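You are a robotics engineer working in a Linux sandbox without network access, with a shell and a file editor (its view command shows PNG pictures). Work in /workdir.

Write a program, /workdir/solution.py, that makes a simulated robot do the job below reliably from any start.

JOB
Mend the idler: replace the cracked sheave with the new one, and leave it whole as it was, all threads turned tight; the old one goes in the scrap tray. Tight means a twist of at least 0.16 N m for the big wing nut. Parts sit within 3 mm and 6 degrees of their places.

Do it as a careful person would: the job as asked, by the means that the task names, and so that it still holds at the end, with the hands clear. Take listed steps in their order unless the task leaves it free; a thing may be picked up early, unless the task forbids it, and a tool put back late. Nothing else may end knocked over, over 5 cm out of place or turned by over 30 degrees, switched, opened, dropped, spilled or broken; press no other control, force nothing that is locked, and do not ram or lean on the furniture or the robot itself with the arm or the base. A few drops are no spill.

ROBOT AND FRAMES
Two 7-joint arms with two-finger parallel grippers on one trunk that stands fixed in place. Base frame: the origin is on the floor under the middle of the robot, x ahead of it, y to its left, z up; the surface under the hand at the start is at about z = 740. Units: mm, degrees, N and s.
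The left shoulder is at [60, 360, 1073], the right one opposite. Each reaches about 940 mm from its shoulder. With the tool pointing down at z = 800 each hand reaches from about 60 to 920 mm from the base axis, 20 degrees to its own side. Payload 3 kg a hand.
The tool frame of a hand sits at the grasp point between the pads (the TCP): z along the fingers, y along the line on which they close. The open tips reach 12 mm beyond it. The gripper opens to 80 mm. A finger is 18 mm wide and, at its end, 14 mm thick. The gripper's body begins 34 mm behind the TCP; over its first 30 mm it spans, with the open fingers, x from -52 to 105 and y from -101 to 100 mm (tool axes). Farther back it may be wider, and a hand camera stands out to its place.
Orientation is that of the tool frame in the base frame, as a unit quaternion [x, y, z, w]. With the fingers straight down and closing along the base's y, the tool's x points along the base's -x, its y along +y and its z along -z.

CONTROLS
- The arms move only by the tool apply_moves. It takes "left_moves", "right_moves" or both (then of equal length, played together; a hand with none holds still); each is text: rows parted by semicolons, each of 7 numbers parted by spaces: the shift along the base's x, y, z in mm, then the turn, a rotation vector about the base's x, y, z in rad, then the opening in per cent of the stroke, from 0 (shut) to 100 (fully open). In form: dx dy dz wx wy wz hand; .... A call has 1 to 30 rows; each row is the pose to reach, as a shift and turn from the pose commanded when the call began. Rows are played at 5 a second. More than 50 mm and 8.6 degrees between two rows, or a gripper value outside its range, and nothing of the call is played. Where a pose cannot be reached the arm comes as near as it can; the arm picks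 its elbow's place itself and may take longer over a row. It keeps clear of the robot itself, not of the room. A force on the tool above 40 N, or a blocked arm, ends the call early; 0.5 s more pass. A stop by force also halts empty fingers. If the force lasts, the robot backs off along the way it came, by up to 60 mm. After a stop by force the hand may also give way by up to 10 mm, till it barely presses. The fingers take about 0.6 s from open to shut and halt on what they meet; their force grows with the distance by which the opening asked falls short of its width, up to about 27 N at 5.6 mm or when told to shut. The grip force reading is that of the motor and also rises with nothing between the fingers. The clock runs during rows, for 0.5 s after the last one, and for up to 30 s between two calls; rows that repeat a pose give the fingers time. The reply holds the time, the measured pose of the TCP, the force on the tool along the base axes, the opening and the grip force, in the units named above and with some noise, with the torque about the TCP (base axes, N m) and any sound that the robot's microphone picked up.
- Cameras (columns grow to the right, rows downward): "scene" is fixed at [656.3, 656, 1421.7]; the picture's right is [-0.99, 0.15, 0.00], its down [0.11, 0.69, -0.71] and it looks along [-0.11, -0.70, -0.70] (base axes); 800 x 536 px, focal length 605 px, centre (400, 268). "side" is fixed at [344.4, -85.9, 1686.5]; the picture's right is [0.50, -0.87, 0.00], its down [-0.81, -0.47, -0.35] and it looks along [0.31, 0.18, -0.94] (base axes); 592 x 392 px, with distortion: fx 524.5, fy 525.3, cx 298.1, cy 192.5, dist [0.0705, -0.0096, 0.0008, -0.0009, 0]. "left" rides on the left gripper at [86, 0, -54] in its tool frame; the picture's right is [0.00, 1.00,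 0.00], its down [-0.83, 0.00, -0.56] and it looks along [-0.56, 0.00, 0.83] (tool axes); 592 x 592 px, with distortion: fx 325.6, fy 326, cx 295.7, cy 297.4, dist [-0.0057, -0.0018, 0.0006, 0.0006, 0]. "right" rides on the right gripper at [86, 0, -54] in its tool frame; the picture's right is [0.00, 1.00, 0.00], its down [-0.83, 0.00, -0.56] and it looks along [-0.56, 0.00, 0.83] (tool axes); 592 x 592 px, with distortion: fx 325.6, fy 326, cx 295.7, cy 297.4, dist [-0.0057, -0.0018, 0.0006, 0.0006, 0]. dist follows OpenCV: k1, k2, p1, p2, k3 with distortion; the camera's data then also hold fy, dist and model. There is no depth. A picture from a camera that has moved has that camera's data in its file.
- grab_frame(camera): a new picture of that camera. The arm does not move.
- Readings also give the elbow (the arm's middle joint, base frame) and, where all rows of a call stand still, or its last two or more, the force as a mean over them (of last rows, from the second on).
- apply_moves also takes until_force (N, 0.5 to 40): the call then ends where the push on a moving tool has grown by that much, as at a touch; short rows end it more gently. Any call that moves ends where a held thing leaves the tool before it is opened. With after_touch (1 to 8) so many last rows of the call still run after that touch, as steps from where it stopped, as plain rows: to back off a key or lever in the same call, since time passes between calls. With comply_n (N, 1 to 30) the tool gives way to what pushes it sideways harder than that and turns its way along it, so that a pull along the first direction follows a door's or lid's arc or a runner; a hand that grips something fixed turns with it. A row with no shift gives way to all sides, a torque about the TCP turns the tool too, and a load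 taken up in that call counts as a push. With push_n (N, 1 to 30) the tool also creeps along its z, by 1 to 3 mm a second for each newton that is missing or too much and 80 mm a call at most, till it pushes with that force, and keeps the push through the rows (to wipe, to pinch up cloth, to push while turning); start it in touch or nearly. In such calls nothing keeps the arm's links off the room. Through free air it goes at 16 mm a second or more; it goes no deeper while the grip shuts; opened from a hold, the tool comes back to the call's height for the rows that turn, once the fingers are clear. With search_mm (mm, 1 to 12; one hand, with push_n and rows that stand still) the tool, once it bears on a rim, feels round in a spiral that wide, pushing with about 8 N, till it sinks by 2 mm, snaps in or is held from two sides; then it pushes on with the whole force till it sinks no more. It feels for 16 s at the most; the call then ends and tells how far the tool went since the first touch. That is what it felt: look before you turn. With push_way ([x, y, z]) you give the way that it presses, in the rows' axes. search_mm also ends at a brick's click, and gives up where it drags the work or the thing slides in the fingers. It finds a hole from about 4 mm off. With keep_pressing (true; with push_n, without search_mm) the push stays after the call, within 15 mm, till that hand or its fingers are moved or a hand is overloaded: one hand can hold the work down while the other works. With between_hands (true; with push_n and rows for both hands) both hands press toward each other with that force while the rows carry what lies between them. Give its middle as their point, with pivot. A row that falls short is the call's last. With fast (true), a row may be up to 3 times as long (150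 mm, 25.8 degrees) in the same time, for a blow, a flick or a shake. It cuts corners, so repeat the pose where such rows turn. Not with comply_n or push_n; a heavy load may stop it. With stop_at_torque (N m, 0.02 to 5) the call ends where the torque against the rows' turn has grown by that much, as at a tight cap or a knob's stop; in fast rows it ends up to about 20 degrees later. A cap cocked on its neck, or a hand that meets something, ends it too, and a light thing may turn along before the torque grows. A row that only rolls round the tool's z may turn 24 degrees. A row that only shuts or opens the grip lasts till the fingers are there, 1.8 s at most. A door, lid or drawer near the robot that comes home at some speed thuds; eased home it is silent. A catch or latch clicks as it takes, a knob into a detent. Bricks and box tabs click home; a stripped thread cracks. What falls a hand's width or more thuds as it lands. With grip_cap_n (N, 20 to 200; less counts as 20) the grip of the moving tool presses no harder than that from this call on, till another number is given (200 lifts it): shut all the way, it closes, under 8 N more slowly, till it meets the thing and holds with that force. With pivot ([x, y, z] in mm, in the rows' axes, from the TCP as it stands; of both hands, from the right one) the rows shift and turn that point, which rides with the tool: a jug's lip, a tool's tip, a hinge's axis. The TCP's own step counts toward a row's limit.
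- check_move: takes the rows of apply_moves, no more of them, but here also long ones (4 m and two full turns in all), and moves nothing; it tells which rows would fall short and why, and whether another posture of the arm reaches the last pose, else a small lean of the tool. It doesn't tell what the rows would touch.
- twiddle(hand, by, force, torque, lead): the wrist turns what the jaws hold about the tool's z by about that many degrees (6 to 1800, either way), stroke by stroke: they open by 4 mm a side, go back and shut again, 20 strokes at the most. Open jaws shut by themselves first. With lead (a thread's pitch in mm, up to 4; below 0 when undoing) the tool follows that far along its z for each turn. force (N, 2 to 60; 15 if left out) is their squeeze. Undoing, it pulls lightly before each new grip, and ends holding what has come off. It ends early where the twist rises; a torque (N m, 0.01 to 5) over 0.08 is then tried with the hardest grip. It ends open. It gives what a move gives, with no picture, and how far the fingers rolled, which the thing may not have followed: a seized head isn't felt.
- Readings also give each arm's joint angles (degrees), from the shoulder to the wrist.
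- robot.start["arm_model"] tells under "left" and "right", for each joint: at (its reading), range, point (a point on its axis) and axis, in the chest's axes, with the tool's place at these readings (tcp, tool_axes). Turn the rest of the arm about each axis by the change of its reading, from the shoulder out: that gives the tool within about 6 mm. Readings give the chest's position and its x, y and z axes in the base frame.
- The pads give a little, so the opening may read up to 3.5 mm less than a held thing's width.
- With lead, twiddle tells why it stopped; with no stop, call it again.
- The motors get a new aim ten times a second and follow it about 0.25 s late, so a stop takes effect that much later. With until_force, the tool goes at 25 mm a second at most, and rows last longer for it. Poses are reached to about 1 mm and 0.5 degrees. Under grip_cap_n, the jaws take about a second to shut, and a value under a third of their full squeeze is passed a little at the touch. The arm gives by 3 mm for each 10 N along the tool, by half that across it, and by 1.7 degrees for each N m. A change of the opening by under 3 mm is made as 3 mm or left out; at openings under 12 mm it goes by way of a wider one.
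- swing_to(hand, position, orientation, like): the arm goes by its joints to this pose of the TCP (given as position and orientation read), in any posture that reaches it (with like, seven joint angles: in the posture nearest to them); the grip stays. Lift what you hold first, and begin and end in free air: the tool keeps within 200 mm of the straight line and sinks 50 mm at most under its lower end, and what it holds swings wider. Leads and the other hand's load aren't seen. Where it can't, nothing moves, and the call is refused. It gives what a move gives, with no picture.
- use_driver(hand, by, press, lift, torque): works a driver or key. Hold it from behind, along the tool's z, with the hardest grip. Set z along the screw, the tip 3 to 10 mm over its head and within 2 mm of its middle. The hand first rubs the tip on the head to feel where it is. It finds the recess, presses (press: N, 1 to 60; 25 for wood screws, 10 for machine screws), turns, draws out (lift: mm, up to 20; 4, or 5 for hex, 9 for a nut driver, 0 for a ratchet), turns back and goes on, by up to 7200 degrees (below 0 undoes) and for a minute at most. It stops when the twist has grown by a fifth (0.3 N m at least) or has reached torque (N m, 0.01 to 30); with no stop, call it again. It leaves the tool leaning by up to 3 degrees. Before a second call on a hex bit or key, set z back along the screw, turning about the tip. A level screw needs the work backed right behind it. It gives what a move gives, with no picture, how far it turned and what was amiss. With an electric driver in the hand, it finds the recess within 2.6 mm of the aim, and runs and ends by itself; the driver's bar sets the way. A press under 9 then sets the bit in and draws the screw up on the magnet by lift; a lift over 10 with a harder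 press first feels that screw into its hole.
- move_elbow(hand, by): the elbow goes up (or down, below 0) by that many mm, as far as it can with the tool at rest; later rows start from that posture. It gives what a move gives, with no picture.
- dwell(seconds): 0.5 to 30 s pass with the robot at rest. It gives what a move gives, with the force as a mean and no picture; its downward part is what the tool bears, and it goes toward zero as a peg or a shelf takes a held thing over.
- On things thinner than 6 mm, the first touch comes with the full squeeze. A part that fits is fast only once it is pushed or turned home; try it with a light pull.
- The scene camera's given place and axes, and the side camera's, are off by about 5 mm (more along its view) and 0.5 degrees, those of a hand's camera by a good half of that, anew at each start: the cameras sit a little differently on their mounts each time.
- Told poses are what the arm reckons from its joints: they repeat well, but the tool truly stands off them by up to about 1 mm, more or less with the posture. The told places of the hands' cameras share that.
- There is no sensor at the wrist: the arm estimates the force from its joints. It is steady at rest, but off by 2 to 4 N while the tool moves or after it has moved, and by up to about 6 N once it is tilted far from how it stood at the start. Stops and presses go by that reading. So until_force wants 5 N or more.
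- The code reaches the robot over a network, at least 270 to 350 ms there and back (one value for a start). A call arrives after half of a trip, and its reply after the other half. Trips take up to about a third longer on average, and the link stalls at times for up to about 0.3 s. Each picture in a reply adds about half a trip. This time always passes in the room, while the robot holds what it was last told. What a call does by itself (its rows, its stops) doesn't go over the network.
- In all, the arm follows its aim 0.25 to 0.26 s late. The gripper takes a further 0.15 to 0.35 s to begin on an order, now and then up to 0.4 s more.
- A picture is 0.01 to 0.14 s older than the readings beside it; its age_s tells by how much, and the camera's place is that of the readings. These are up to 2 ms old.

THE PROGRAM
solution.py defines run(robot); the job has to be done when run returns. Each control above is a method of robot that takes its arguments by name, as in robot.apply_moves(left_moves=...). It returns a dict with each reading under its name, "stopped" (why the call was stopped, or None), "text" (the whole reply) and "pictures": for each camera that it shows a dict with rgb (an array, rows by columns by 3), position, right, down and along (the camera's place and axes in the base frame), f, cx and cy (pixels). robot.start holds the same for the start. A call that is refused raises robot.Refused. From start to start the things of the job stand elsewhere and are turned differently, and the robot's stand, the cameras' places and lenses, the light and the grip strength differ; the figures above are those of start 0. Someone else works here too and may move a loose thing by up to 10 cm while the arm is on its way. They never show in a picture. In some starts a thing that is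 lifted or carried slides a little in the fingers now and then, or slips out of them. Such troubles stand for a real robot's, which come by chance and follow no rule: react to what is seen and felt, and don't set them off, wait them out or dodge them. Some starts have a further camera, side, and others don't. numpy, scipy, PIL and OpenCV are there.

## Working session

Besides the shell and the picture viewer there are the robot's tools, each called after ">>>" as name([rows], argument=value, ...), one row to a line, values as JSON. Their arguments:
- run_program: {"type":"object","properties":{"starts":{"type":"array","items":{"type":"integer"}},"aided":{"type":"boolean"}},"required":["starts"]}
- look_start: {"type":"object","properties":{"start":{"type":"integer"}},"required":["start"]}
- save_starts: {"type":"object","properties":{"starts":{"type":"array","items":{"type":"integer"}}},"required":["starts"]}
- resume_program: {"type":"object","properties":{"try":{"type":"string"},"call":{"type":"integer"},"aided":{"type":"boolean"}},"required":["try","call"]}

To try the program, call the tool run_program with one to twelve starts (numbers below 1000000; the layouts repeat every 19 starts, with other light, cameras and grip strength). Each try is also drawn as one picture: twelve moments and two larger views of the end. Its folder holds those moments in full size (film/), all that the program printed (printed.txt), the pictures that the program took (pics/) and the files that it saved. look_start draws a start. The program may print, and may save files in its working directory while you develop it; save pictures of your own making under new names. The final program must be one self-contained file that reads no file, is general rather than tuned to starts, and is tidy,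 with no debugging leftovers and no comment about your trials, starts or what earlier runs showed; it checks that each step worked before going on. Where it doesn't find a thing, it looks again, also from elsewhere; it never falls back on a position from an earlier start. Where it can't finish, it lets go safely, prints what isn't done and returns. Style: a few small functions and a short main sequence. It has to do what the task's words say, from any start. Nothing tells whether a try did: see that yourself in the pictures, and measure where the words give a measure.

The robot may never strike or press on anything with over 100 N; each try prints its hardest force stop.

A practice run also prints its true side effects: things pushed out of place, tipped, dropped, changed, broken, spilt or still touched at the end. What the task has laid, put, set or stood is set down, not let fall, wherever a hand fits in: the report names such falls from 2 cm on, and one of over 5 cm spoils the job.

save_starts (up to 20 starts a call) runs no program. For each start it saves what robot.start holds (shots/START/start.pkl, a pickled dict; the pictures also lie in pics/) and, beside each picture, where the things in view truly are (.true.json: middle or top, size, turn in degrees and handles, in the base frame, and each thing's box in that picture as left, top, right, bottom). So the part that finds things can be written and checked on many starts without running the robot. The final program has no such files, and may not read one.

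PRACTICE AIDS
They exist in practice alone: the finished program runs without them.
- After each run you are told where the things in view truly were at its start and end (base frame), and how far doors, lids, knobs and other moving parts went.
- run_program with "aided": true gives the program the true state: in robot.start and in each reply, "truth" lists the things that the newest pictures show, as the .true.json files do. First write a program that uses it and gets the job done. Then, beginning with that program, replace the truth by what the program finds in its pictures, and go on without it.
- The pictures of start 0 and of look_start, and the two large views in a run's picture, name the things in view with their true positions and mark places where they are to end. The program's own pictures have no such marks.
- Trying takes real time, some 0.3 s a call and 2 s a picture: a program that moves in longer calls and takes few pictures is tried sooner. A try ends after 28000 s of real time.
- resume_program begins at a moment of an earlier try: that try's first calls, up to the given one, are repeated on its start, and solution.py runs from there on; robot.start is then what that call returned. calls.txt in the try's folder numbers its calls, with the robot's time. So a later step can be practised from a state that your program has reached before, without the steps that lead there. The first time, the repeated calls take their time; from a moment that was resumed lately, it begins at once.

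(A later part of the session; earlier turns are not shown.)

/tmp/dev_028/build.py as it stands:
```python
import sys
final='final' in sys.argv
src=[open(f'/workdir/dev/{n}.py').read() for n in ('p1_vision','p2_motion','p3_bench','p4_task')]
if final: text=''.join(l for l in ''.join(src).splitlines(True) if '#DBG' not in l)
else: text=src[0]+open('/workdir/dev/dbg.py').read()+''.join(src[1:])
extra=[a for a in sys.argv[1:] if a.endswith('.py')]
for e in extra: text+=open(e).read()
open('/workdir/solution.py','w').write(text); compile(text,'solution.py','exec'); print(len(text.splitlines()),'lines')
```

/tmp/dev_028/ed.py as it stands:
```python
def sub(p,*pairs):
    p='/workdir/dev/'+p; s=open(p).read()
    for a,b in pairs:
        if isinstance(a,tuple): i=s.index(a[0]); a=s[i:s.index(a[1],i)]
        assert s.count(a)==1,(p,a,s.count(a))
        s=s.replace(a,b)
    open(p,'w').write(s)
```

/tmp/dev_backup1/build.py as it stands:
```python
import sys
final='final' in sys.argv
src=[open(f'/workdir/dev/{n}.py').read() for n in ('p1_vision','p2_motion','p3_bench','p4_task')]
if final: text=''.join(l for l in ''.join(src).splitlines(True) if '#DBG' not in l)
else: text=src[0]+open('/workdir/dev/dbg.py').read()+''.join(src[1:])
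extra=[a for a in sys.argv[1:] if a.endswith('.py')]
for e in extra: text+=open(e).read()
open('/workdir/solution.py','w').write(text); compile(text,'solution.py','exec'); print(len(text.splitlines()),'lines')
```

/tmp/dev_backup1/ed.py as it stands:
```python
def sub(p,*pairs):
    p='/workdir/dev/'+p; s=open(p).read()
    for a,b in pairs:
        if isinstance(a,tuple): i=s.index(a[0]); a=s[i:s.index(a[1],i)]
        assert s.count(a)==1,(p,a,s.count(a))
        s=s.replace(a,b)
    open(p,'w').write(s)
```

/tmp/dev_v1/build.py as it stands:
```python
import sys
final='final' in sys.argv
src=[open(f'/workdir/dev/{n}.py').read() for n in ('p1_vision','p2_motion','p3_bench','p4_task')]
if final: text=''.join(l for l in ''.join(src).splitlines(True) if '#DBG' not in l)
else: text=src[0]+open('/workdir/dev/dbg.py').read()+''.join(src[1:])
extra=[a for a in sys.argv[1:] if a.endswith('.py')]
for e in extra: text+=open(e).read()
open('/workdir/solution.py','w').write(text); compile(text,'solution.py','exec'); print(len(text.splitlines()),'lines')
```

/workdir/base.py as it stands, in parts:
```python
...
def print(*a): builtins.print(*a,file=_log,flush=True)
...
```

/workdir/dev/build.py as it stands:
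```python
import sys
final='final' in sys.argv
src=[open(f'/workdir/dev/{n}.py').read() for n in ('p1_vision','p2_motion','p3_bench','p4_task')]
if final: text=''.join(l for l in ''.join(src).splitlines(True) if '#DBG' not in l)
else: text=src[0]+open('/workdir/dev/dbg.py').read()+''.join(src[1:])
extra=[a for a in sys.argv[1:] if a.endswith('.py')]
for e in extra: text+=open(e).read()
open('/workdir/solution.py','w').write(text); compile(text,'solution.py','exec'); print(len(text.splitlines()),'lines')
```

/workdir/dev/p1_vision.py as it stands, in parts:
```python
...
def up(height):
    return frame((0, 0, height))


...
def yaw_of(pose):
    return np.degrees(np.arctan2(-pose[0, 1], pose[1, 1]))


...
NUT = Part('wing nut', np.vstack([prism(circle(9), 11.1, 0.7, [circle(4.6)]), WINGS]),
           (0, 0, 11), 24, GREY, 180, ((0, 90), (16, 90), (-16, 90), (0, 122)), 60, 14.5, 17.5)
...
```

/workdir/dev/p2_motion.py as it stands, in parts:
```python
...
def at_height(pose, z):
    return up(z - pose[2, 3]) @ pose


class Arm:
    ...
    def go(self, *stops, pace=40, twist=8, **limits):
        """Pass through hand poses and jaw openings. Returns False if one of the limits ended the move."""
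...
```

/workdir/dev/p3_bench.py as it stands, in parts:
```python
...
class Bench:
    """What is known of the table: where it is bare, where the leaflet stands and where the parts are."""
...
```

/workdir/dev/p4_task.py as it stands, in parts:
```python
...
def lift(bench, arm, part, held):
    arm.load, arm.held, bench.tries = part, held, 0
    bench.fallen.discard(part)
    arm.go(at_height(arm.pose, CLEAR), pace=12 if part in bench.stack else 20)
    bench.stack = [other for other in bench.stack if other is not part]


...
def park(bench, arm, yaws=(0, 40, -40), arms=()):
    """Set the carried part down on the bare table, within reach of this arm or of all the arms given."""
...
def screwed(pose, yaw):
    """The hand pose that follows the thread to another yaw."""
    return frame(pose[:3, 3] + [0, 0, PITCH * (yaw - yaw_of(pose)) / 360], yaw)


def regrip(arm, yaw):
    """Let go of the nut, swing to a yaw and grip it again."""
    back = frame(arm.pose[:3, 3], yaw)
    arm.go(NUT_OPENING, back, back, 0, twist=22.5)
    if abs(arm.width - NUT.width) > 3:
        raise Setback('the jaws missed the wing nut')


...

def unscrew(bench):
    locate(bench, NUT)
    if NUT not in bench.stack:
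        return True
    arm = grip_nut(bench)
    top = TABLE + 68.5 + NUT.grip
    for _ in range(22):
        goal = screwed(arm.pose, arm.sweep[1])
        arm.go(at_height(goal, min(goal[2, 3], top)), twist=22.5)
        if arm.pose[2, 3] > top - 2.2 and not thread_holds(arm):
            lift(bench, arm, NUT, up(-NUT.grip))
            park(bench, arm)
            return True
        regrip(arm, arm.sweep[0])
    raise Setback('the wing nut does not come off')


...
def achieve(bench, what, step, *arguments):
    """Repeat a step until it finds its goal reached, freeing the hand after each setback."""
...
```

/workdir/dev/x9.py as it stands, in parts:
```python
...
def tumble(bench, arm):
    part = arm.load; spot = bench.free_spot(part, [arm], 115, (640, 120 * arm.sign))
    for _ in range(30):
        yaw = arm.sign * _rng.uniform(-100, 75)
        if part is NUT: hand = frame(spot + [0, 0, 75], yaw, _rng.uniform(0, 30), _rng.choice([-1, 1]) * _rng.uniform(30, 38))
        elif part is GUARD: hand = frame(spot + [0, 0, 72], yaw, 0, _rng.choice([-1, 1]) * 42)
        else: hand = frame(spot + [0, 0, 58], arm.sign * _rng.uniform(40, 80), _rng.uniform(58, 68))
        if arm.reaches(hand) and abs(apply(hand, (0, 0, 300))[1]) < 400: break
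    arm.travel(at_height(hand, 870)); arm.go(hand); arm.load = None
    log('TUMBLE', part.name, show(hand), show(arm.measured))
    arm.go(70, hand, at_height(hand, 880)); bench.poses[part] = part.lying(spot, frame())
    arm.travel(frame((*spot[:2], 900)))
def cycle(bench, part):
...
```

View /workdir/v/a.png

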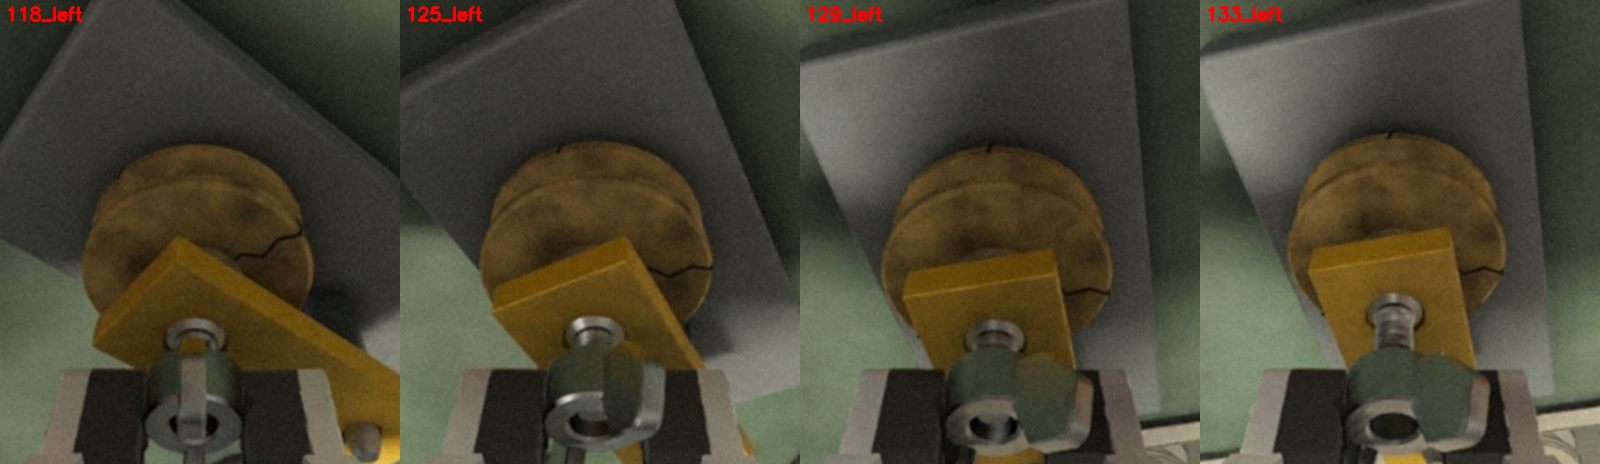

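```bash
cd /workdir; export PYTHONPATH=$PYTHONPATH:/workdir/dev; python3 - <<'EOF'
from ed import sub
sub('p4_task.py', ("""    for _ in range(22):
        goal = screwed(arm.pose, arm.sweep[1])
        arm.go(at_height(goal, min(goal[2, 3], top)), twist=22.5)
        if arm.pose[2, 3] > top - 2.2 and not thread_holds(arm):
            lift(bench, arm, NUT, up(-NUT.grip))
            park(bench, arm)
            return True
        regrip(arm, arm.sweep[0])
""", """    for _ in range(30):
        if arm.pose[2, 3] > top - 2.2 and not thread_holds(arm):
            lift(bench, arm, NUT, up(-NUT.grip))
            park(bench, arm)
            return True
        if yaw_of(arm.pose) > arm.sweep[1] - 2:
            regrip(arm, arm.sweep[0])
        goal = screwed(arm.pose, arm.sweep[1])
        arm.go(at_height(goal, min(goal[2, 3], top)), twist=22.5, stop_at_torque=0.45)
"""), ("""def unscrew(bench):
""", """def unscrew(bench):
    \"\"\"Undo the nut by half turns till a light pull lifts it off; a hard twist would turn the loose foot.\"\"\"
"""))
EOF
grep -n -A22 '^def unscrew' dev/p4_task.py
cat > dev/x13.py <<'EOF'

# practice only: unscrew from a state, then stop
SKIP = 0
_holds = thread_holds; _n = [0]
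def thread_holds(arm):
    _n[0] += 1
    return True if _n[0] <= SKIP else _holds(arm)
def run(robot):
    bench = Bench(robot)
    bench.busy = min(bench.arms, key=lambda arm: arm.pose[2, 3])
    achieve(bench, 'bearings', get_bearings)
    achieve(bench, 'cal', calibrate, bench.arms[0])
    achieve(bench, 'unscrew', unscrew); achieve(bench, 'back', stand_back)
EOF
python3 dev/build.py dev/x13.py
```

```text
215:def unscrew(bench):
216-    """Undo the nut by half turns till a light pull lifts it off; a hard twist would turn the loose foot."""
217-    locate(bench, NUT)
218-    if NUT not in bench.stack:
219-        return True
220-    arm = grip_nut(bench)
221-    top = TABLE + 68.5 + NUT.grip
222-    for _ in range(30):
223-        if arm.pose[2, 3] > top - 2.2 and not thread_holds(arm):
224-            lift(bench, arm, NUT, up(-NUT.grip))
225-            park(bench, arm)
226-            return True
227-        if yaw_of(arm.pose) > arm.sweep[1] - 2:
228-            regrip(arm, arm.sweep[0])
229-        goal = screwed(arm.pose, arm.sweep[1])
230-        arm.go(at_height(goal, min(goal[2, 3], top)), twist=22.5, stop_at_torque=0.45)
231-    raise Setback('the wing nut does not come off')
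232-
233-
234-def start_thread(arm):
235-    """Turn the nut, pressing lightly, until the thread has caught it."""
236-    for _ in range(4):
237-        arm.go(up(-0.9) @ screwed(arm.pose, arm.sweep[0]), twist=22.5)
1223 lines
```

>>> resume_program(try="041_start59", call=80, aided=true)

```text
start 59: the program ran to its end; ended at 282 s after 45 calls; force stops 0; side effects: none; picture: runs/043_start59/film.png
truly, at the start (base frame, mm): idler foot middle [734.0, 134.0, 778.0], turned -47.0 degrees; sheave middle [721.0, -18.0, 757.0], turned 124.0 degrees; idler spacer middle [719.0, 150.0, 787.0], turned -47.0 degrees; yellow cable guard middle [736.0, 132.0, 796.0], turned -47.0 degrees; big wing nut middle [719.0, 150.0, 811.0], turned -47.0 degrees; cracked sheave middle [719.0, 150.0, 773.0], turned -47.0 degrees; scrap tray top [700.0, 355.0, 744.0], turned -90.0 degrees; scrap tray middle [700.0, 355.0, 755.0], turned -90.0 degrees
truly, at the end (base frame, mm): idler foot middle [733.0, 134.0, 778.0], turned -47.0 degrees; sheave middle [721.0, -18.0, 757.0], turned 124.0 degrees; yellow cable guard middle [735.0, 132.0, 796.0], turned -47.0 degrees; big wing nut middle [607.0, 43.0, 751.0], turned 180.0 degrees; cracked sheave middle [718.0, 150.0, 773.0], turned -47.0 degrees; scrap tray top [700.0, 355.0, 744.0], turned -90.0 degrees; scrap tray middle [700.0, 355.0, 755.0], turned -90.0 degrees
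```

```bash
cd /workdir; sed -n '/== unscrew/,$p' runs/043_start59/log.txt | cut -c1-200; sed -i 's/^SKIP = 0/SKIP = 1/' dev/x13.py; python3 dev/build.py dev/x13.py
```

```text
== unscrew
  go l t248 [758.9 92.7 890.0 y-0.0 t-0.0,0.0] -> [758.0 93.1 890.4 y0.3 t0.1,-0.1] w 80.0 E [ 342  293 1220] F [-0.1, 0.2, 0.2] Mz 0.0  
  pic 12 l [758.1 92.0 890.0 y0.1 t0.0,-0.0]
  go l t250 [758.9 172.7 890.0 y-0.0 t-0.0,0.0] -> [758.6 173.8 890.6 y-0.0 t-0.0,0.0] w 80.0 E [ 335  328 1247] F [0.1, 0.2, -0.8] Mz -0.12  
  pic 13 l [759.3 173.1 890.3 y0.0 t0.0,0.0]
find idler 0.59 [719.0 148.3 739.8 y-46.8 t0.0,0.0] err [ 0.08 -1.78 -0.15] tyaw -47.0 ttilt 0 
idler 0.59 [719.0 148.3 740.0 y-46.9 t0.0,0.0] err [ 0.05 -1.79  0.  ] tyaw -47.0 ttilt 0
on stud wing nut 0.56 [0.1 0.2 67.0 y128.3 t-0.2,0.5]
  go l t258 [719.0 148.3 861.5 y-98.6 t0.0,0.0] -> [719.0 148.7 861.4 y-98.8 t-0.2,0.0] w 53.9 E [ 337  365 1244] F [-0.2, -0.3, -0.9] Mz -0.03  
  pic 14 l [719.6 148.5 861.2 y-98.6 t-0.1,0.1]
idler 0.47 [719.1 148.6 740.0 y-47.5 t0.0,0.0] err [-0.04 -1.58  0.  ] tyaw -47.0 ttilt 0
  go l t260 [719.1 148.6 845.5 y-98.6 t0.0,0.0] -> [717.4 148.5 846.2 y-98.8 t-0.2,0.0] w 53.9 E [ 342  365 1238] F [-1.0, 2.2, -0.9] Mz -0.06  
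  go l t262 [719.1 148.6 821.5 y-98.6 t0.0,0.0] -> [717.7 148.8 822.6 y-98.8 t-0.2,0.0] w 53.9 E [ 347  364 1226] F [-1.1, -0.7, -0.6] Mz -0.06 {'until_force': 8} 
  go l t264 [719.1 148.6 821.5 y-98.6 t0.0,0.0] -> [718.3 149.0 821.7 y-98.6 t-0.1,-0.1] w 17.1 E [ 349  364 1226] F [2.5, -0.1, -0.8] Mz -0.05  
  go l t265 [719.1 148.6 825.0 y-98.6 t0.0,0.0] -> [718.2 148.9 825.4 y-98.6 t-0.2,0.0] w 17.1 E [ 348  363 1227] F [-0.5, 0.0, -1.3] Mz -0.01  
  go l t266 [719.1 148.6 821.5 y-98.6 t0.0,0.0] -> [718.3 148.8 821.8 y-98.6 t-0.2,0.0] w 17.1 E [ 348  364 1226] F [-1.7, -1.1, -0.7] Mz -0.03  
  go l t268 [719.1 148.6 862.0 y-98.6 t0.0,0.0] -> [717.8 149.6 862.5 y-98.6 t-0.2,0.0] w 17.1 E [ 337  366 1247] F [0.4, -0.8, -0.6] Mz -0.12  
easiest [608.0 42.0 754.5 y-0.0 t0.0,0.0] intrusion -6.5
set down wing nut [608.0 42.0 754.5 y-0.0 t0.0,0.0]
  go l t273 [608.0 42.0 779.5 y-0.0 t0.0,0.0] -> [606.8 41.9 780.0 y-0.3 t-0.1,0.0] w 17.1 E [ 315  273 1258] F [-1.0, -1.0, -1.1] Mz -0.08  
  go l t276 [608.0 42.0 751.5 y-0.0 t0.0,0.0] -> [606.8 42.0 753.8 y-0.3 t-0.1,0.0] w 17.1 E [ 325  272 1240] F [-0.1, 1.0, 0.6] Mz 0.02 {'until_force': 6} stopped in row 10 (left hand): the force on 
  go l t278 [606.8 42.0 862.0 y-0.3 t-0.1,0.0] -> [606.7 42.5 861.8 y-0.3 t-0.1,0.0] w 35.3 E [ 284  288 1299] F [0.3, 0.4, -0.3] Mz 0.08  
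== back
  go l t282 [480.0 430.0 1040.0 y-0.0 t0.0,0.0] -> [480.1 429.9 1040.2 y0.2 t0.3,0.0] w 80.0 E [  40  340 1398] F [-0.6, -1.0, -2.3] Mz -0.06  
1223 lines
```

>>> resume_program(try="041_start59", call=80, aided=true)

```text
start 59: the program ran to its end; ended at 291 s after 52 calls; force stops 0; side effects: none; picture: runs/044_start59/film.png
truly, at the start (base frame, mm): idler foot middle [734.0, 134.0, 778.0], turned -47.0 degrees; sheave middle [721.0, -18.0, 757.0], turned 124.0 degrees; idler spacer middle [719.0, 150.0, 787.0], turned -47.0 degrees; yellow cable guard middle [736.0, 132.0, 796.0], turned -47.0 degrees; big wing nut middle [719.0, 150.0, 811.0], turned -47.0 degrees; cracked sheave middle [719.0, 150.0, 773.0], turned -47.0 degrees; scrap tray top [700.0, 355.0, 744.0], turned -90.0 degrees; scrap tray middle [700.0, 355.0, 755.0], turned -90.0 degrees
truly, at the end (base frame, mm): idler foot middle [741.0, 147.0, 778.0], turned -10.0 degrees; sheave middle [721.0, -18.0, 757.0], turned 124.0 degrees; yellow cable guard middle [744.0, 146.0, 796.0], turned -11.0 degrees; big wing nut middle [579.0, 110.0, 751.0], turned 144.0 degrees; cracked sheave middle [719.0, 151.0, 773.0], turned -11.0 degrees; scrap tray top [700.0, 355.0, 744.0], turned -90.0 degrees; scrap tray middle [700.0, 355.0, 755.0], turned -90.0 degrees
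```

```bash
cd /workdir; sed -n '/== unscrew/,$p' runs/044_start59/log.txt | cut -c1-260 | sed -n '12,22p'; export PYTHONPATH=$PYTHONPATH:/workdir/dev; python3 - <<'EOF'
from ed import sub
sub('p4_task.py', ("""        if arm.pose[2, 3] > top - 2.2 and not thread_holds(arm):
""", """        nearly_off = arm.pose[2, 3] > top - 2.2
        if nearly_off and not thread_holds(arm):
"""), ("min(goal[2, 3], top)), twist=22.5, stop_at_torque=0.45)", "min(goal[2, 3], top)), twist=7 if nearly_off else 22.5, stop_at_torque=0.45)"))
EOF
python3 dev/build.py dev/x13.py
```

```text
  go l t260 [718.8 149.0 845.9 y-98.5 t0.0,0.0] -> [717.9 148.1 846.2 y-98.2 t0.3,-0.3] w 53.9 E [ 342  364 1237] F [-1.5, 1.5, -0.6] Mz -0.12  
  go l t262 [718.8 149.0 821.9 y-98.5 t0.0,0.0] -> [718.3 148.7 822.0 y-98.2 t0.1,-0.3] w 53.9 E [ 348  362 1225] F [-1.2, 0.0, -0.5] Mz -0.16 {'until_force': 8} 
  go l t264 [718.8 149.0 821.9 y-98.5 t0.0,0.0] -> [718.6 148.6 822.5 y-98.2 t0.1,-0.3] w 17.1 E [ 349  361 1226] F [-0.2, 0.6, 0.4] Mz -0.06  
  go l t265 [718.8 149.0 822.5 y70.0 t-0.0,-0.0] -> [717.3 147.1 822.4 y-55.8 t0.3,-0.0] w 17.4 E [ 343  344 1233] F [-4.1, -0.7, 1.2] Mz 0.04 {'stop_at_torque': 0.45} stopped in row 4 (left hand): the torque grew by the amount asked; the commanded pose is now
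  go l t267 [717.3 147.1 825.9 y-55.8 t0.3,-0.0] -> [717.3 147.1 822.4 y-55.5 t0.1,-0.1] w 17.1 E [ 344  345 1233] F [-1.5, -1.4, -4.3] Mz -0.08  
  go l t268 [717.3 147.1 822.4 y-55.8 t0.3,-0.0] -> [717.4 147.1 822.4 y-55.5 t0.1,-0.1] w 17.1 E [ 344  344 1233] F [-3.5, -0.6, 1.2] Mz -0.09  
  go l t269 [717.3 147.1 822.8 y70.0 t-0.0,-0.0] -> [719.4 149.5 822.1 y-41.2 t0.1,-0.0] w 17.4 E [ 342  337 1236] F [3.0, 4.6, 0.3] Mz -0.4 {'stop_at_torque': 0.45} stopped in row 3 (left hand): the torque grew by the amount asked; the commanded pose is now t
  go l t270 [719.4 149.5 825.6 y-41.2 t0.1,-0.0] -> [719.4 149.5 822.1 y-41.1 t-0.0,0.0] w 17.4 E [ 342  337 1236] F [5.4, 3.2, -5.5] Mz -0.4  
  go l t271 [719.4 149.5 822.1 y-41.2 t0.1,-0.0] -> [719.4 149.5 822.1 y-41.1 t-0.0,0.0] w 17.4 E [ 342  337 1236] F [2.9, 4.2, 0.4] Mz -0.4  
  go l t273 [719.4 149.5 822.5 y70.0 t0.0,-0.0] -> [718.9 149.1 822.4 y70.0 t-0.2,0.0] w 17.4 E [ 326  284 1247] F [4.7, 3.4, -1.2] Mz -0.18 {'stop_at_torque': 0.45} 
  go l t275 [719.4 149.5 826.0 y70.0 t0.0,-0.0] -> [718.9 149.0 825.1 y70.0 t-0.0,-0.0] w 17.4 E [ 325  284 1248] F [2.6, 2.6, -1.7] Mz -0.04  
1224 lines
```

>>> resume_program(try="041_start59", call=80, aided=true)

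```text
start 59: the program ran to its end; ended at 283 s after 46 calls; force stops 0; side effects: none; picture: runs/045_start59/film.png
truly, at the start (base frame, mm): idler foot middle [734.0, 134.0, 778.0], turned -47.0 degrees; sheave middle [721.0, -18.0, 757.0], turned 124.0 degrees; idler spacer middle [719.0, 150.0, 787.0], turned -47.0 degrees; yellow cable guard middle [736.0, 132.0, 796.0], turned -47.0 degrees; big wing nut middle [719.0, 150.0, 811.0], turned -47.0 degrees; cracked sheave middle [719.0, 150.0, 773.0], turned -47.0 degrees; scrap tray top [700.0, 355.0, 744.0], turned -90.0 degrees; scrap tray middle [700.0, 355.0, 755.0], turned -90.0 degrees
truly, at the end (base frame, mm): idler foot middle [735.0, 135.0, 778.0], turned -40.0 degrees; sheave middle [721.0, -18.0, 757.0], turned 124.0 degrees; yellow cable guard middle [738.0, 133.0, 796.0], turned -40.0 degrees; big wing nut middle [584.0, 92.0, 751.0], turned 144.0 degrees; cracked sheave middle [719.0, 149.0, 773.0], turned -40.0 degrees; scrap tray top [700.0, 355.0, 744.0], turned -90.0 degrees; scrap tray middle [700.0, 355.0, 755.0], turned -90.0 degrees
```

```bash
cd /workdir; sed -n '/== unscrew/,$p' runs/045_start59/log.txt | cut -c1-260 | sed -n '8,24p'; grep -h -B2 -A3 'SETBACK the wing nut slipped' runs/0[23]*/log.txt | grep -c . ; grep -h -A14 'SETBACK the wing nut slipped' runs/0*/log.txt | grep 'on stud wing nut' | awk '$5>0.26' | head
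```

```text
on stud wing nut 0.57 [0.1 0.2 67.3 y128.4 t-0.0,0.1]
  go l t257 [718.9 148.7 861.8 y-98.5 t0.0,0.0] -> [718.1 149.3 861.9 y-98.8 t0.3,-0.0] w 53.9 E [ 338  367 1245] F [-0.3, 1.3, 0.6] Mz -0.06  
  pic 14 l [718.5 148.9 861.7 y-98.7 t0.3,0.2]
idler 0.47 [719.0 148.5 740.0 y-47.6 t0.0,0.0] err [-0.22 -1.74  0.  ] tyaw -47.0 ttilt 0
  go l t259 [719.0 148.5 845.8 y-98.5 t0.0,-0.0] -> [718.6 147.9 845.8 y-98.3 t-0.0,-0.2] w 53.9 E [ 341  364 1236] F [-0.2, -1.4, -0.7] Mz -0.16  
  go l t261 [719.0 148.5 821.8 y-98.5 t0.0,-0.0] -> [718.9 149.0 822.1 y-98.3 t-0.0,-0.2] w 53.9 E [ 349  363 1224] F [-0.7, -0.4, -1.3] Mz -0.12 {'until_force': 8} 
  go l t263 [719.0 148.5 821.8 y-98.5 t0.0,-0.0] -> [718.5 149.0 822.0 y-98.3 t0.1,-0.2] w 17.1 E [ 349  363 1224] F [-3.2, -1.1, -0.3] Mz -0.2  
  go l t265 [719.0 148.5 822.4 y70.0 t-0.0,0.0] -> [718.4 148.1 821.8 y-57.4 t0.1,-0.2] w 17.4 E [ 344  345 1232] F [-0.7, 3.6, -0.1] Mz 0.05 {'stop_at_torque': 0.45} stopped in row 8 (left hand): the torque grew by the amount asked; the commanded pose is now 
  go l t267 [718.4 148.1 825.3 y-57.4 t0.1,-0.2] -> [718.5 147.4 825.3 y-57.5 t0.0,-0.2] w 17.4 E [ 344  346 1234] F [-1.7, 1.9, -0.2] Mz -0.01  
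  go l t268 [718.4 148.1 821.8 y-57.4 t0.1,-0.2] -> [718.5 147.5 822.1 y-57.5 t0.1,-0.2] w 17.4 E [ 345  344 1232] F [0.2, 0.1, -0.2] Mz -0.17  
  go l t269 [718.4 148.1 862.0 y-57.4 t0.1,-0.2] -> [718.0 147.8 861.9 y-57.5 t0.1,-0.2] w 17.4 E [ 331  347 1252] F [-0.5, 1.1, -0.1] Mz -0.2  
easiest [584.0 92.0 754.5 y-0.0 t0.0,0.0] intrusion -6.5
set down wing nut [584.0 92.0 754.5 y-0.0 t0.0,0.0]
  go l t274 [584.0 92.0 779.5 y-0.0 t0.0,0.0] -> [584.0 91.5 779.2 y-0.2 t-0.1,0.0] w 17.4 E [ 305  299 1280] F [1.0, 0.6, -1.0] Mz -0.12  
  go l t276 [584.0 92.0 751.5 y-0.0 t0.0,0.0] -> [583.2 91.4 754.0 y-0.2 t-0.1,0.0] w 17.4 E [ 315  293 1266] F [-0.1, -0.5, 0.9] Mz -0.19 {'until_force': 6} stopped in row 10 (left hand): the force on the tool changed by as much as was asked; the commanded po
  go l t279 [583.2 91.4 862.0 y-0.2 t-0.1,0.0] -> [584.2 92.3 861.8 y-0.2 t-0.2,0.0] w 35.3 E [ 264  310 1323] F [0.2, -0.4, -0.7] Mz -0.09  
== back
398
on stud wing nut 0.56 [0.0 0.1 67.1 y176.2 t-0.5,-0.0]
on stud wing nut 0.56 [-0.1 -0.0 66.9 y15.6 t0.1,0.4]
on stud wing nut 0.56 [0.2 0.1 67.4 y82.9 t-0.2,-0.1]
```

```bash
cd /workdir; python3 dev/build.py final; grep -n 'DBG\|truth\|pickle\|_rng\|SKIP' solution.py; awk 'length > 120' solution.py; cp solution.py /tmp/sol_046.py
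```

```text
1169 lines
```

>>> run_program(starts=[69,70,71,72,73,74,75,76,77,78,79,80])

```text
start 69: the program ran to its end; ended at 1343 s after 694 calls; force stops 0; side effects: none; picture: runs/046_start69/film.png
truly, at the start (base frame, mm): idler foot middle [740.0, 93.0, 778.0], turned -139.0 degrees; sheave middle [746.0, -114.0, 759.0], turned -13.0 degrees; idler spacer middle [757.0, 108.0, 787.0], turned -139.0 degrees; yellow cable guard middle [738.0, 91.0, 796.0], turned -139.0 degrees; big wing nut middle [757.0, 108.0, 811.0], turned -139.0 degrees; cracked sheave middle [757.0, 108.0, 773.0], turned -139.0 degrees; scrap tray top [642.0, 388.0, 744.0], turned -93.0 degrees; sheave board middle [690.0, -96.0, 748.0], turned -66.0 degrees; scrap tray middle [642.0, 388.0, 755.0], turned -93.0 degrees; idler leaflet middle [915.0, 169.0, 885.0], turned -88.0 degrees
truly, at the end (base frame, mm): idler foot middle [740.0, 94.0, 778.0], turned -139.0 degrees; sheave middle [757.0, 108.0, 773.0], turned -13.0 degrees; yellow cable guard middle [738.0, 91.0, 796.0], turned -139.0 degrees; big wing nut middle [757.0, 108.0, 811.0], turned 44.0 degrees; cracked sheave middle [643.0, 388.0, 753.0], turned -142.0 degrees; scrap tray top [642.0, 388.0, 744.0], turned -93.0 degrees; scrap tray middle [642.0, 388.0, 755.0], turned -93.0 degrees
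The wing nut bears a twist of 0.52 N m.
The idler is mended.

start 70: the program ran to its end; ended at 749 s after 340 calls; force stops 0; side effects: none; picture: runs/046_start70/film.png
truly, at the start (base frame, mm): idler foot middle [704.0, -6.0, 778.0], turned -117.0 degrees; sheave middle [667.0, -231.0, 759.0], turned -51.0 degrees; idler spacer middle [714.0, 13.0, 787.0], turned -117.0 degrees; yellow cable guard middle [702.0, -9.0, 796.0], turned -117.0 degrees; big wing nut middle [714.0, 13.0, 811.0], turned -117.0 degrees; cracked sheave middle [714.0, 13.0, 773.0], turned -117.0 degrees; scrap tray top [650.0, 255.0, 744.0], turned -90.0 degrees; sheave board middle [709.0, -209.0, 748.0], turned -128.0 degrees; scrap tray middle [650.0, 255.0, 755.0], turned -90.0 degrees; idler leaflet middle [865.0, 98.0, 885.0], turned -89.0 degrees
truly, at the end (base frame, mm): idler foot middle [703.0, -6.0, 778.0], turned -117.0 degrees; sheave middle [714.0, 13.0, 773.0], turned -50.0 degrees; yellow cable guard middle [702.0, -9.0, 796.0], turned -117.0 degrees; big wing nut middle [714.0, 14.0, 811.0], turned -111.0 degrees; cracked sheave middle [649.0, 254.0, 753.0], turned -118.0 degrees; scrap tray top [650.0, 255.0, 744.0], turned -90.0 degrees; scrap tray middle [650.0, 255.0, 755.0], turned -90.0 degrees; duster middle [724.0, 629.0, 760.0], its own corners [[654.0, 543.0, 741.0], [752.0, 586.0, 741.0], [819.0, 748.0, 758.0], [701.0, 562.0, 798.0]], 27% lying open; sheave board middle [709.0, -209.0, 748.0], turned -128.0 degrees
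unscrew the wing nut: the wing nut slipped; trying again
fit the cable guard: the cable guard slipped; trying again
fit the wing nut: the wing nut is not where it was; trying again
The wing nut bears a twist of 0.70 N m.
The idler is mended.

start 71: the program ran to its end; ended at 697 s after 309 calls; force stops 0; side effects: none; picture: runs/046_start71/film.png
truly, at the start (base frame, mm): idler foot middle [710.0, 15.0, 778.0], turned -103.0 degrees; sheave middle [689.0, -229.0, 749.0], turned -65.0 degrees; idler spacer middle [715.0, 37.0, 787.0], turned -103.0 degrees; yellow cable guard middle [710.0, 12.0, 796.0], turned -103.0 degrees; big wing nut middle [715.0, 37.0, 811.0], turned -103.0 degrees; cracked sheave middle [715.0, 37.0, 773.0], turned -103.0 degrees; scrap tray top [650.0, 255.0, 744.0], turned -90.0 degrees; scrap tray middle [650.0, 255.0, 755.0], turned -90.0 degrees; sheave board middle [660.0, -153.0, 748.0], turned -70.0 degrees; idler leaflet middle [865.0, 64.0, 885.0], turned -89.0 degrees
truly, at the end (base frame, mm): idler foot middle [710.0, 15.0, 778.0], turned -103.0 degrees; sheave middle [716.0, 37.0, 773.0], turned -5.0 degrees; yellow cable guard middle [710.0, 13.0, 796.0], turned -103.0 degrees; big wing nut middle [715.0, 37.0, 811.0], turned 44.0 degrees; cracked sheave middle [650.0, 256.0, 753.0], turned -113.0 degrees; scrap tray top [650.0, 255.0, 744.0], turned -90.0 degrees; scrap tray middle [650.0, 255.0, 755.0], turned -90.0 degrees; duster middle [724.0, 629.0, 760.0], its own corners [[654.0, 543.0, 741.0], [752.0, 586.0, 741.0], [819.0, 748.0, 758.0], [701.0, 562.0, 798.0]], 27% lying open; sheave board middle [660.0, -153.0, 748.0], turned -70.0 degrees
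fit the spacer: the spacer is not where it was; trying again
The wing nut bears a twist of 0.44 N m.
The idler is mended.

start 72: the program ran to its end; ended at 724 s after 317 calls; force stops 0; side effects: none; picture: runs/046_start72/film.png
truly, at the start (base frame, mm): idler foot middle [662.0, 124.0, 778.0], turned -128.0 degrees; sheave middle [630.0, -47.0, 759.0], turned -119.0 degrees; idler spacer middle [675.0, 141.0, 787.0], turned -128.0 degrees; yellow cable guard middle [660.0, 121.0, 796.0], turned -128.0 degrees; big wing nut middle [675.0, 141.0, 811.0], turned -128.0 degrees; cracked sheave middle [675.0, 141.0, 773.0], turned -128.0 degrees; scrap tray top [650.0, 355.0, 744.0], turned -90.0 degrees; scrap tray middle [650.0, 355.0, 755.0], turned -90.0 degrees; sheave board middle [664.0, -80.0, 748.0], turned -92.0 degrees
truly, at the end (base frame, mm): idler foot middle [661.0, 125.0, 778.0], turned -127.0 degrees; sheave middle [674.0, 143.0, 773.0], turned -119.0 degrees; yellow cable guard middle [660.0, 122.0, 796.0], turned -127.0 degrees; big wing nut middle [674.0, 143.0, 811.0], turned 45.0 degrees; cracked sheave middle [650.0, 355.0, 753.0], turned -128.0 degrees; scrap tray top [650.0, 355.0, 744.0], turned -90.0 degrees; scrap tray middle [650.0, 355.0, 755.0], turned -90.0 degrees
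The wing nut bears a twist of 0.56 N m.
The idler is mended.

start 73: the program ran to its end; ended at 868 s after 395 calls; force stops 0; side effects: none; picture: runs/046_start73/film.png
truly, at the start (base frame, mm): idler foot middle [604.0, -12.0, 778.0], turned -70.0 degrees; sheave middle [780.0, -194.0, 749.0], turned 39.0 degrees; idler spacer middle [596.0, 9.0, 787.0], turned -70.0 degrees; yellow cable guard middle [605.0, -14.0, 796.0], turned -70.0 degrees; big wing nut middle [596.0, 9.0, 811.0], turned -70.0 degrees; cracked sheave middle [596.0, 9.0, 773.0], turned -70.0 degrees; scrap tray top [700.0, 255.0, 744.0], turned -90.0 degrees; sheave board middle [673.0, -185.0, 748.0], turned -68.0 degrees; scrap tray middle [700.0, 255.0, 755.0], turned -90.0 degrees; idler leaflet middle [925.0, 81.0, 885.0], turned -89.0 degrees
truly, at the end (base frame, mm): idler foot middle [603.0, -11.0, 778.0], turned -70.0 degrees; sheave middle [596.0, 9.0, 773.0], turned 29.0 degrees; idler spacer middle [595.0, 10.0, 787.0], turned -70.0 degrees; yellow cable guard middle [604.0, -14.0, 796.0], turned -70.0 degrees; big wing nut middle [596.0, 9.0, 811.0], turned -46.0 degrees; cracked sheave middle [700.0, 256.0, 753.0], turned -52.0 degrees; scrap tray top [700.0, 255.0, 744.0], turned -90.0 degrees; scrap tray middle [700.0, 255.0, 755.0], turned -90.0 degrees; sheave board middle [673.0, -185.0, 748.0], turned -68.0 degrees
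unscrew the wing nut: the wing nut slipped; trying again
take off the cable guard: the cable guard slipped; trying again
fit the wing nut: the wing nut slipped; trying again
The wing nut bears a twist of 0.59 N m.
The idler is mended.

start 74: the program ran to its end; ended at 757 s after 326 calls; force stops 0; side effects: none; picture: runs/046_start74/film.png
truly, at the start (base frame, mm): idler foot middle [622.0, -26.0, 778.0], turned -83.0 degrees; sheave middle [760.0, -219.0, 759.0], turned -16.0 degrees; yellow cable guard middle [622.0, -29.0, 796.0], turned -83.0 degrees; big wing nut middle [619.0, -4.0, 811.0], turned -83.0 degrees; cracked sheave middle [619.0, -4.0, 773.0], turned -83.0 degrees; scrap tray top [700.0, 255.0, 744.0], turned -90.0 degrees; scrap tray middle [700.0, 255.0, 755.0], turned -90.0 degrees; sheave board middle [712.0, -201.0, 748.0], turned -92.0 degrees; idler leaflet middle [922.0, 108.0, 885.0], turned -92.0 degrees
truly, at the end (base frame, mm): idler foot middle [622.0, -26.0, 778.0], turned -83.0 degrees; sheave middle [619.0, -4.0, 773.0], turned -36.0 degrees; yellow cable guard middle [623.0, -28.0, 796.0], turned -82.0 degrees; big wing nut middle [619.0, -4.0, 811.0], turned 86.0 degrees; cracked sheave middle [700.0, 256.0, 753.0], turned -63.0 degrees; scrap tray top [700.0, 255.0, 744.0], turned -90.0 degrees; scrap tray middle [700.0, 255.0, 755.0], turned -90.0 degrees; sheave board middle [712.0, -201.0, 748.0], turned -92.0 degrees
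The wing nut bears a twist of 0.50 N m.
The idler is mended.

start 75: the program ran to its end; ended at 745 s after 339 calls; force stops 0; side effects: none; picture: runs/046_start75/film.png
truly, at the start (base frame, mm): idler foot middle [731.0, -68.0, 778.0], turned -93.0 degrees; sheave middle [690.0, -248.0, 757.0], turned 131.0 degrees; idler spacer middle [732.0, -46.0, 787.0], turned -93.0 degrees; yellow cable guard middle [731.0, -71.0, 796.0], turned -93.0 degrees; big wing nut middle [732.0, -46.0, 811.0], turned -93.0 degrees; cracked sheave middle [732.0, -46.0, 773.0], turned -93.0 degrees; scrap tray top [700.0, 155.0, 744.0], turned -90.0 degrees; sheave board middle [716.0, -315.0, 748.0], turned -104.0 degrees; scrap tray middle [700.0, 155.0, 755.0], turned -90.0 degrees
truly, at the end (base frame, mm): idler foot middle [731.0, -68.0, 778.0], turned -93.0 degrees; sheave middle [733.0, -45.0, 773.0], turned 177.0 degrees; idler spacer middle [732.0, -46.0, 787.0], turned -57.0 degrees; yellow cable guard middle [732.0, -71.0, 796.0], turned -93.0 degrees; big wing nut middle [732.0, -46.0, 811.0], turned 85.0 degrees; cracked sheave middle [700.0, 155.0, 753.0], turned -113.0 degrees; scrap tray top [700.0, 155.0, 744.0], turned -90.0 degrees; sheave board middle [716.0, -315.0, 748.0], turned -104.0 degrees; duster middle [774.0, 529.0, 760.0], its own corners [[704.0, 443.0, 741.0], [802.0, 486.0, 741.0], [869.0, 648.0, 758.0], [751.0, 462.0, 798.0]], 27% lying open
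fit the new sheave: the new sheave is not where it was; trying again
The wing nut bears a twist of 0.53 N m.
The idler is mended.

start 76: the program ran to its end; ended at 732 s after 335 calls; force stops 0; side effects: none; picture: runs/046_start76/film.png
truly, at the start (base frame, mm): idler foot middle [635.0, -3.0, 778.0], turned -30.0 degrees; sheave middle [719.0, -180.0, 759.0], turned 37.0 degrees; idler spacer middle [616.0, 8.0, 787.0], turned -30.0 degrees; yellow cable guard middle [637.0, -5.0, 796.0], turned -30.0 degrees; big wing nut middle [616.0, 8.0, 811.0], turned -30.0 degrees; cracked sheave middle [616.0, 8.0, 773.0], turned -30.0 degrees; scrap tray top [650.0, 255.0, 744.0], turned -90.0 degrees; scrap tray middle [650.0, 255.0, 755.0], turned -90.0 degrees; sheave board middle [708.0, -218.0, 748.0], turned -69.0 degrees; idler leaflet middle [865.0, 36.0, 885.0], turned -88.0 degrees
truly, at the end (base frame, mm): idler foot middle [635.0, -3.0, 778.0], turned -30.0 degrees; sheave middle [616.0, 8.0, 773.0], turned 37.0 degrees; yellow cable guard middle [637.0, -5.0, 796.0], turned -30.0 degrees; big wing nut middle [616.0, 8.0, 811.0], turned 44.0 degrees; cracked sheave middle [649.0, 254.0, 753.0], turned -29.0 degrees; scrap tray top [650.0, 255.0, 744.0], turned -90.0 degrees; scrap tray middle [650.0, 255.0, 755.0], turned -90.0 degrees; duster middle [724.0, 629.0, 760.0], its own corners [[654.0, 543.0, 741.0], [752.0, 586.0, 741.0], [819.0, 748.0, 758.0], [701.0, 562.0, 798.0]], 27% lying open; sheave board middle [708.0, -218.0, 748.0], turned -69.0 degrees
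fit the new sheave: the new sheave slipped; trying again
fit the new sheave: the new sheave slipped; trying again
fit the cable guard: the cable guard is not where it was; trying again
The wing nut bears a twist of 0.64 N m.
The idler is mended.

start 77: the program ran to its end; ended at 835 s after 379 calls; force stops 0; side effects: none; picture: runs/046_start77/film.png
truly, at the start (base frame, mm): idler foot middle [735.0, 60.0, 778.0], turned -25.0 degrees; sheave middle [741.0, -119.0, 759.0], turned -25.0 degrees; idler spacer middle [715.0, 69.0, 787.0], turned -25.0 degrees; yellow cable guard middle [738.0, 58.0, 796.0], turned -25.0 degrees; big wing nut middle [715.0, 69.0, 811.0], turned -25.0 degrees; cracked sheave middle [715.0, 69.0, 773.0], turned -25.0 degrees; scrap tray top [700.0, 305.0, 744.0], turned -90.0 degrees; scrap tray middle [700.0, 305.0, 755.0], turned -90.0 degrees; sheave board middle [777.0, -108.0, 748.0], turned -93.0 degrees
truly, at the end (base frame, mm): idler foot middle [734.0, 60.0, 778.0], turned -26.0 degrees; sheave middle [714.0, 70.0, 773.0], turned -25.0 degrees; yellow cable guard middle [737.0, 59.0, 796.0], turned -26.0 degrees; big wing nut middle [715.0, 70.0, 811.0], turned 47.0 degrees; cracked sheave middle [698.0, 305.0, 753.0], turned -26.0 degrees; scrap tray top [700.0, 305.0, 744.0], turned -90.0 degrees; scrap tray middle [700.0, 305.0, 755.0], turned -90.0 degrees
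The wing nut bears a twist of 0.54 N m.
The idler is mended.

start 78: the program ran to its end; ended at 710 s after 318 calls; force stops 0; side effects: none; picture: runs/046_start78/film.png
truly, at the start (base frame, mm): idler foot middle [734.0, 134.0, 778.0], turned -47.0 degrees; sheave middle [721.0, -18.0, 757.0], turned 124.0 degrees; idler spacer middle [719.0, 150.0, 787.0], turned -47.0 degrees; yellow cable guard middle [736.0, 132.0, 796.0], turned -47.0 degrees; big wing nut middle [719.0, 150.0, 811.0], turned -47.0 degrees; cracked sheave middle [719.0, 150.0, 773.0], turned -47.0 degrees; scrap tray top [700.0, 355.0, 744.0], turned -90.0 degrees; scrap tray middle [700.0, 355.0, 755.0], turned -90.0 degrees; sheave board middle [766.0, -75.0, 748.0], turned -89.0 degrees
truly, at the end (base frame, mm): idler foot middle [734.0, 134.0, 778.0], turned -47.0 degrees; sheave middle [718.0, 150.0, 773.0], turned 122.0 degrees; idler spacer middle [719.0, 150.0, 787.0], turned -46.0 degrees; yellow cable guard middle [735.0, 132.0, 796.0], turned -47.0 degrees; big wing nut middle [719.0, 150.0, 811.0], turned 45.0 degrees; cracked sheave middle [698.0, 356.0, 753.0], turned -47.0 degrees; scrap tray top [700.0, 355.0, 744.0], turned -90.0 degrees; scrap tray middle [700.0, 355.0, 755.0], turned -90.0 degrees
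The wing nut bears a twist of 0.42 N m.
The idler is mended.

start 79: the program ran to its end; ended at 732 s after 304 calls; force stops 0; side effects: none; picture: runs/046_start79/film.png
truly, at the start (base frame, mm): idler foot middle [718.0, -26.0, 778.0], turned -79.0 degrees; sheave middle [662.0, -172.0, 757.0], turned 131.0 degrees; idler spacer middle [714.0, -5.0, 787.0], turned -79.0 degrees; yellow cable guard middle [718.0, -29.0, 796.0], turned -79.0 degrees; big wing nut middle [714.0, -5.0, 811.0], turned -79.0 degrees; cracked sheave middle [714.0, -5.0, 773.0], turned -79.0 degrees; scrap tray top [700.0, 205.0, 744.0], turned -90.0 degrees; sheave board middle [700.0, -215.0, 748.0], turned -62.0 degrees; scrap tray middle [700.0, 205.0, 755.0], turned -90.0 degrees; idler leaflet middle [914.0, 13.0, 885.0], turned -91.0 degrees
truly, at the end (base frame, mm): idler foot middle [717.0, -26.0, 778.0], turned -80.0 degrees; sheave middle [713.0, -4.0, 773.0], turned 108.0 degrees; yellow cable guard middle [719.0, -29.0, 796.0], turned -80.0 degrees; big wing nut middle [713.0, -5.0, 811.0], turned 85.0 degrees; cracked sheave middle [700.0, 205.0, 753.0], turned -60.0 degrees; scrap tray top [700.0, 205.0, 744.0], turned -90.0 degrees; sheave board middle [700.0, -215.0, 748.0], turned -62.0 degrees; scrap tray middle [700.0, 205.0, 755.0], turned -90.0 degrees
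The wing nut bears a twist of 0.47 N m.
The idler is mended.

start 80: the program ran to its end; ended at 714 s after 318 calls; force stops 0; side effects: none; picture: runs/046_start80/film.png
truly, at the start (base frame, mm): idler foot middle [662.0, -127.0, 778.0], turned -100.0 degrees; sheave middle [734.0, -337.0, 758.0], turned 137.0 degrees; idler spacer middle [666.0, -105.0, 787.0], turned -100.0 degrees; yellow cable guard middle [662.0, -130.0, 796.0], turned -100.0 degrees; big wing nut middle [666.0, -105.0, 811.0], turned -100.0 degrees; cracked sheave middle [666.0, -105.0, 773.0], turned -100.0 degrees; scrap tray top [700.0, 155.0, 744.0], turned -90.0 degrees; sheave board middle [679.0, -298.0, 748.0], turned -70.0 degrees; scrap tray middle [700.0, 155.0, 755.0], turned -90.0 degrees; idler leaflet middle [918.0, -125.0, 885.0], turned -90.0 degrees
truly, at the end (base frame, mm): idler foot middle [662.0, -127.0, 778.0], turned -100.0 degrees; sheave middle [665.0, -105.0, 773.0], turned 155.0 degrees; yellow cable guard middle [662.0, -130.0, 796.0], turned -100.0 degrees; big wing nut middle [666.0, -105.0, 811.0], turned -90.0 degrees; cracked sheave middle [700.0, 156.0, 753.0], turned -123.0 degrees; scrap tray top [700.0, 155.0, 744.0], turned -90.0 degrees; sheave board middle [679.0, -298.0, 748.0], turned -70.0 degrees; duster middle [774.0, 529.0, 760.0], its own corners [[704.0, 443.0, 741.0], [802.0, 486.0, 741.0], [869.0, 648.0, 758.0], [751.0, 462.0, 798.0]], 27% lying open
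The wing nut bears a twist of 0.44 N m.
The idler is mended.
```

```bash
cd /workdir; cmp solution.py /tmp/sol_046.py && echo same; for s in 69 77 78; do echo "start $s"; python3 - <<EOF
import itertools
rows=[l.split() for l in open('runs/046_start$s/calls.txt')]
out=[];run=[]
for r in rows:
    if r[3]=='apply_moves': run.append(r)
    else:
        if len(run)>9: out.append('moves %s-%s (%s-%s s)'%(run[0][0],run[-1][0],run[0][1],run[-1][1]))
        run=[]
print(out, 'pictures', sum(r[3]=='grab_frame' for r in rows))
EOF
done; ls runs/046_start69/pics | grep png | tr '\n' ' '
```

```text
same
start 69
['moves 45-83 (93.8-217.6 s)', 'moves 269-682 (551.1-1322.5 s)'] pictures 77
start 77
['moves 45-86 (90.9-225.0 s)', 'moves 274-367 (555.7-813.9 s)'] pictures 77
start 78
['moves 45-79 (91.5-200.9 s)', 'moves 249-306 (499.6-692.2 s)'] pictures 74
000_left.png 000_right.png 000_scene.png 000_side.png 002_left.png 006_right.png 010_left.png 012_left.png 015_left.png 019_right.png 023_left.png 025_left.png 028_left.png 031_left.png 033_left.png 036_left.png 040_right.png 043_right.png 045_right.png 048_right.png 052_left.png 055_left.png 058_left.png 118_left.png 120_left.png 123_left.png 135_left.png 137_left.png 140_left.png 152_left.png 154_left.png 156_left.png 158_left.png 162_left.png 168_left.png 175_left.png 177_left.png 179_left.png 181_left.png 183_left.png 187_right.png 189_right.png 191_right.png 194_right.png 207_left.png 209_left.png 212_left.png 219_left.png 222_left.png 227_left.png 229_left.png 231_left.png 233_left.png 237_left.png 244_left.png 246_left.png 251_left.png 254_left.png 256_left.png 258_left.png 261_left.png 268_left.png 270_left.png 275_left.png 277_left.png 279_left.png 281_left.png 285_left.png 291_left.png 293_left.png 304_left.png 306_left.png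 308_left.png 310_left.png 312_left.png 744_left.png 746_left.png 748_left.png 750_left.png 752_left.png 754_left.png 
```

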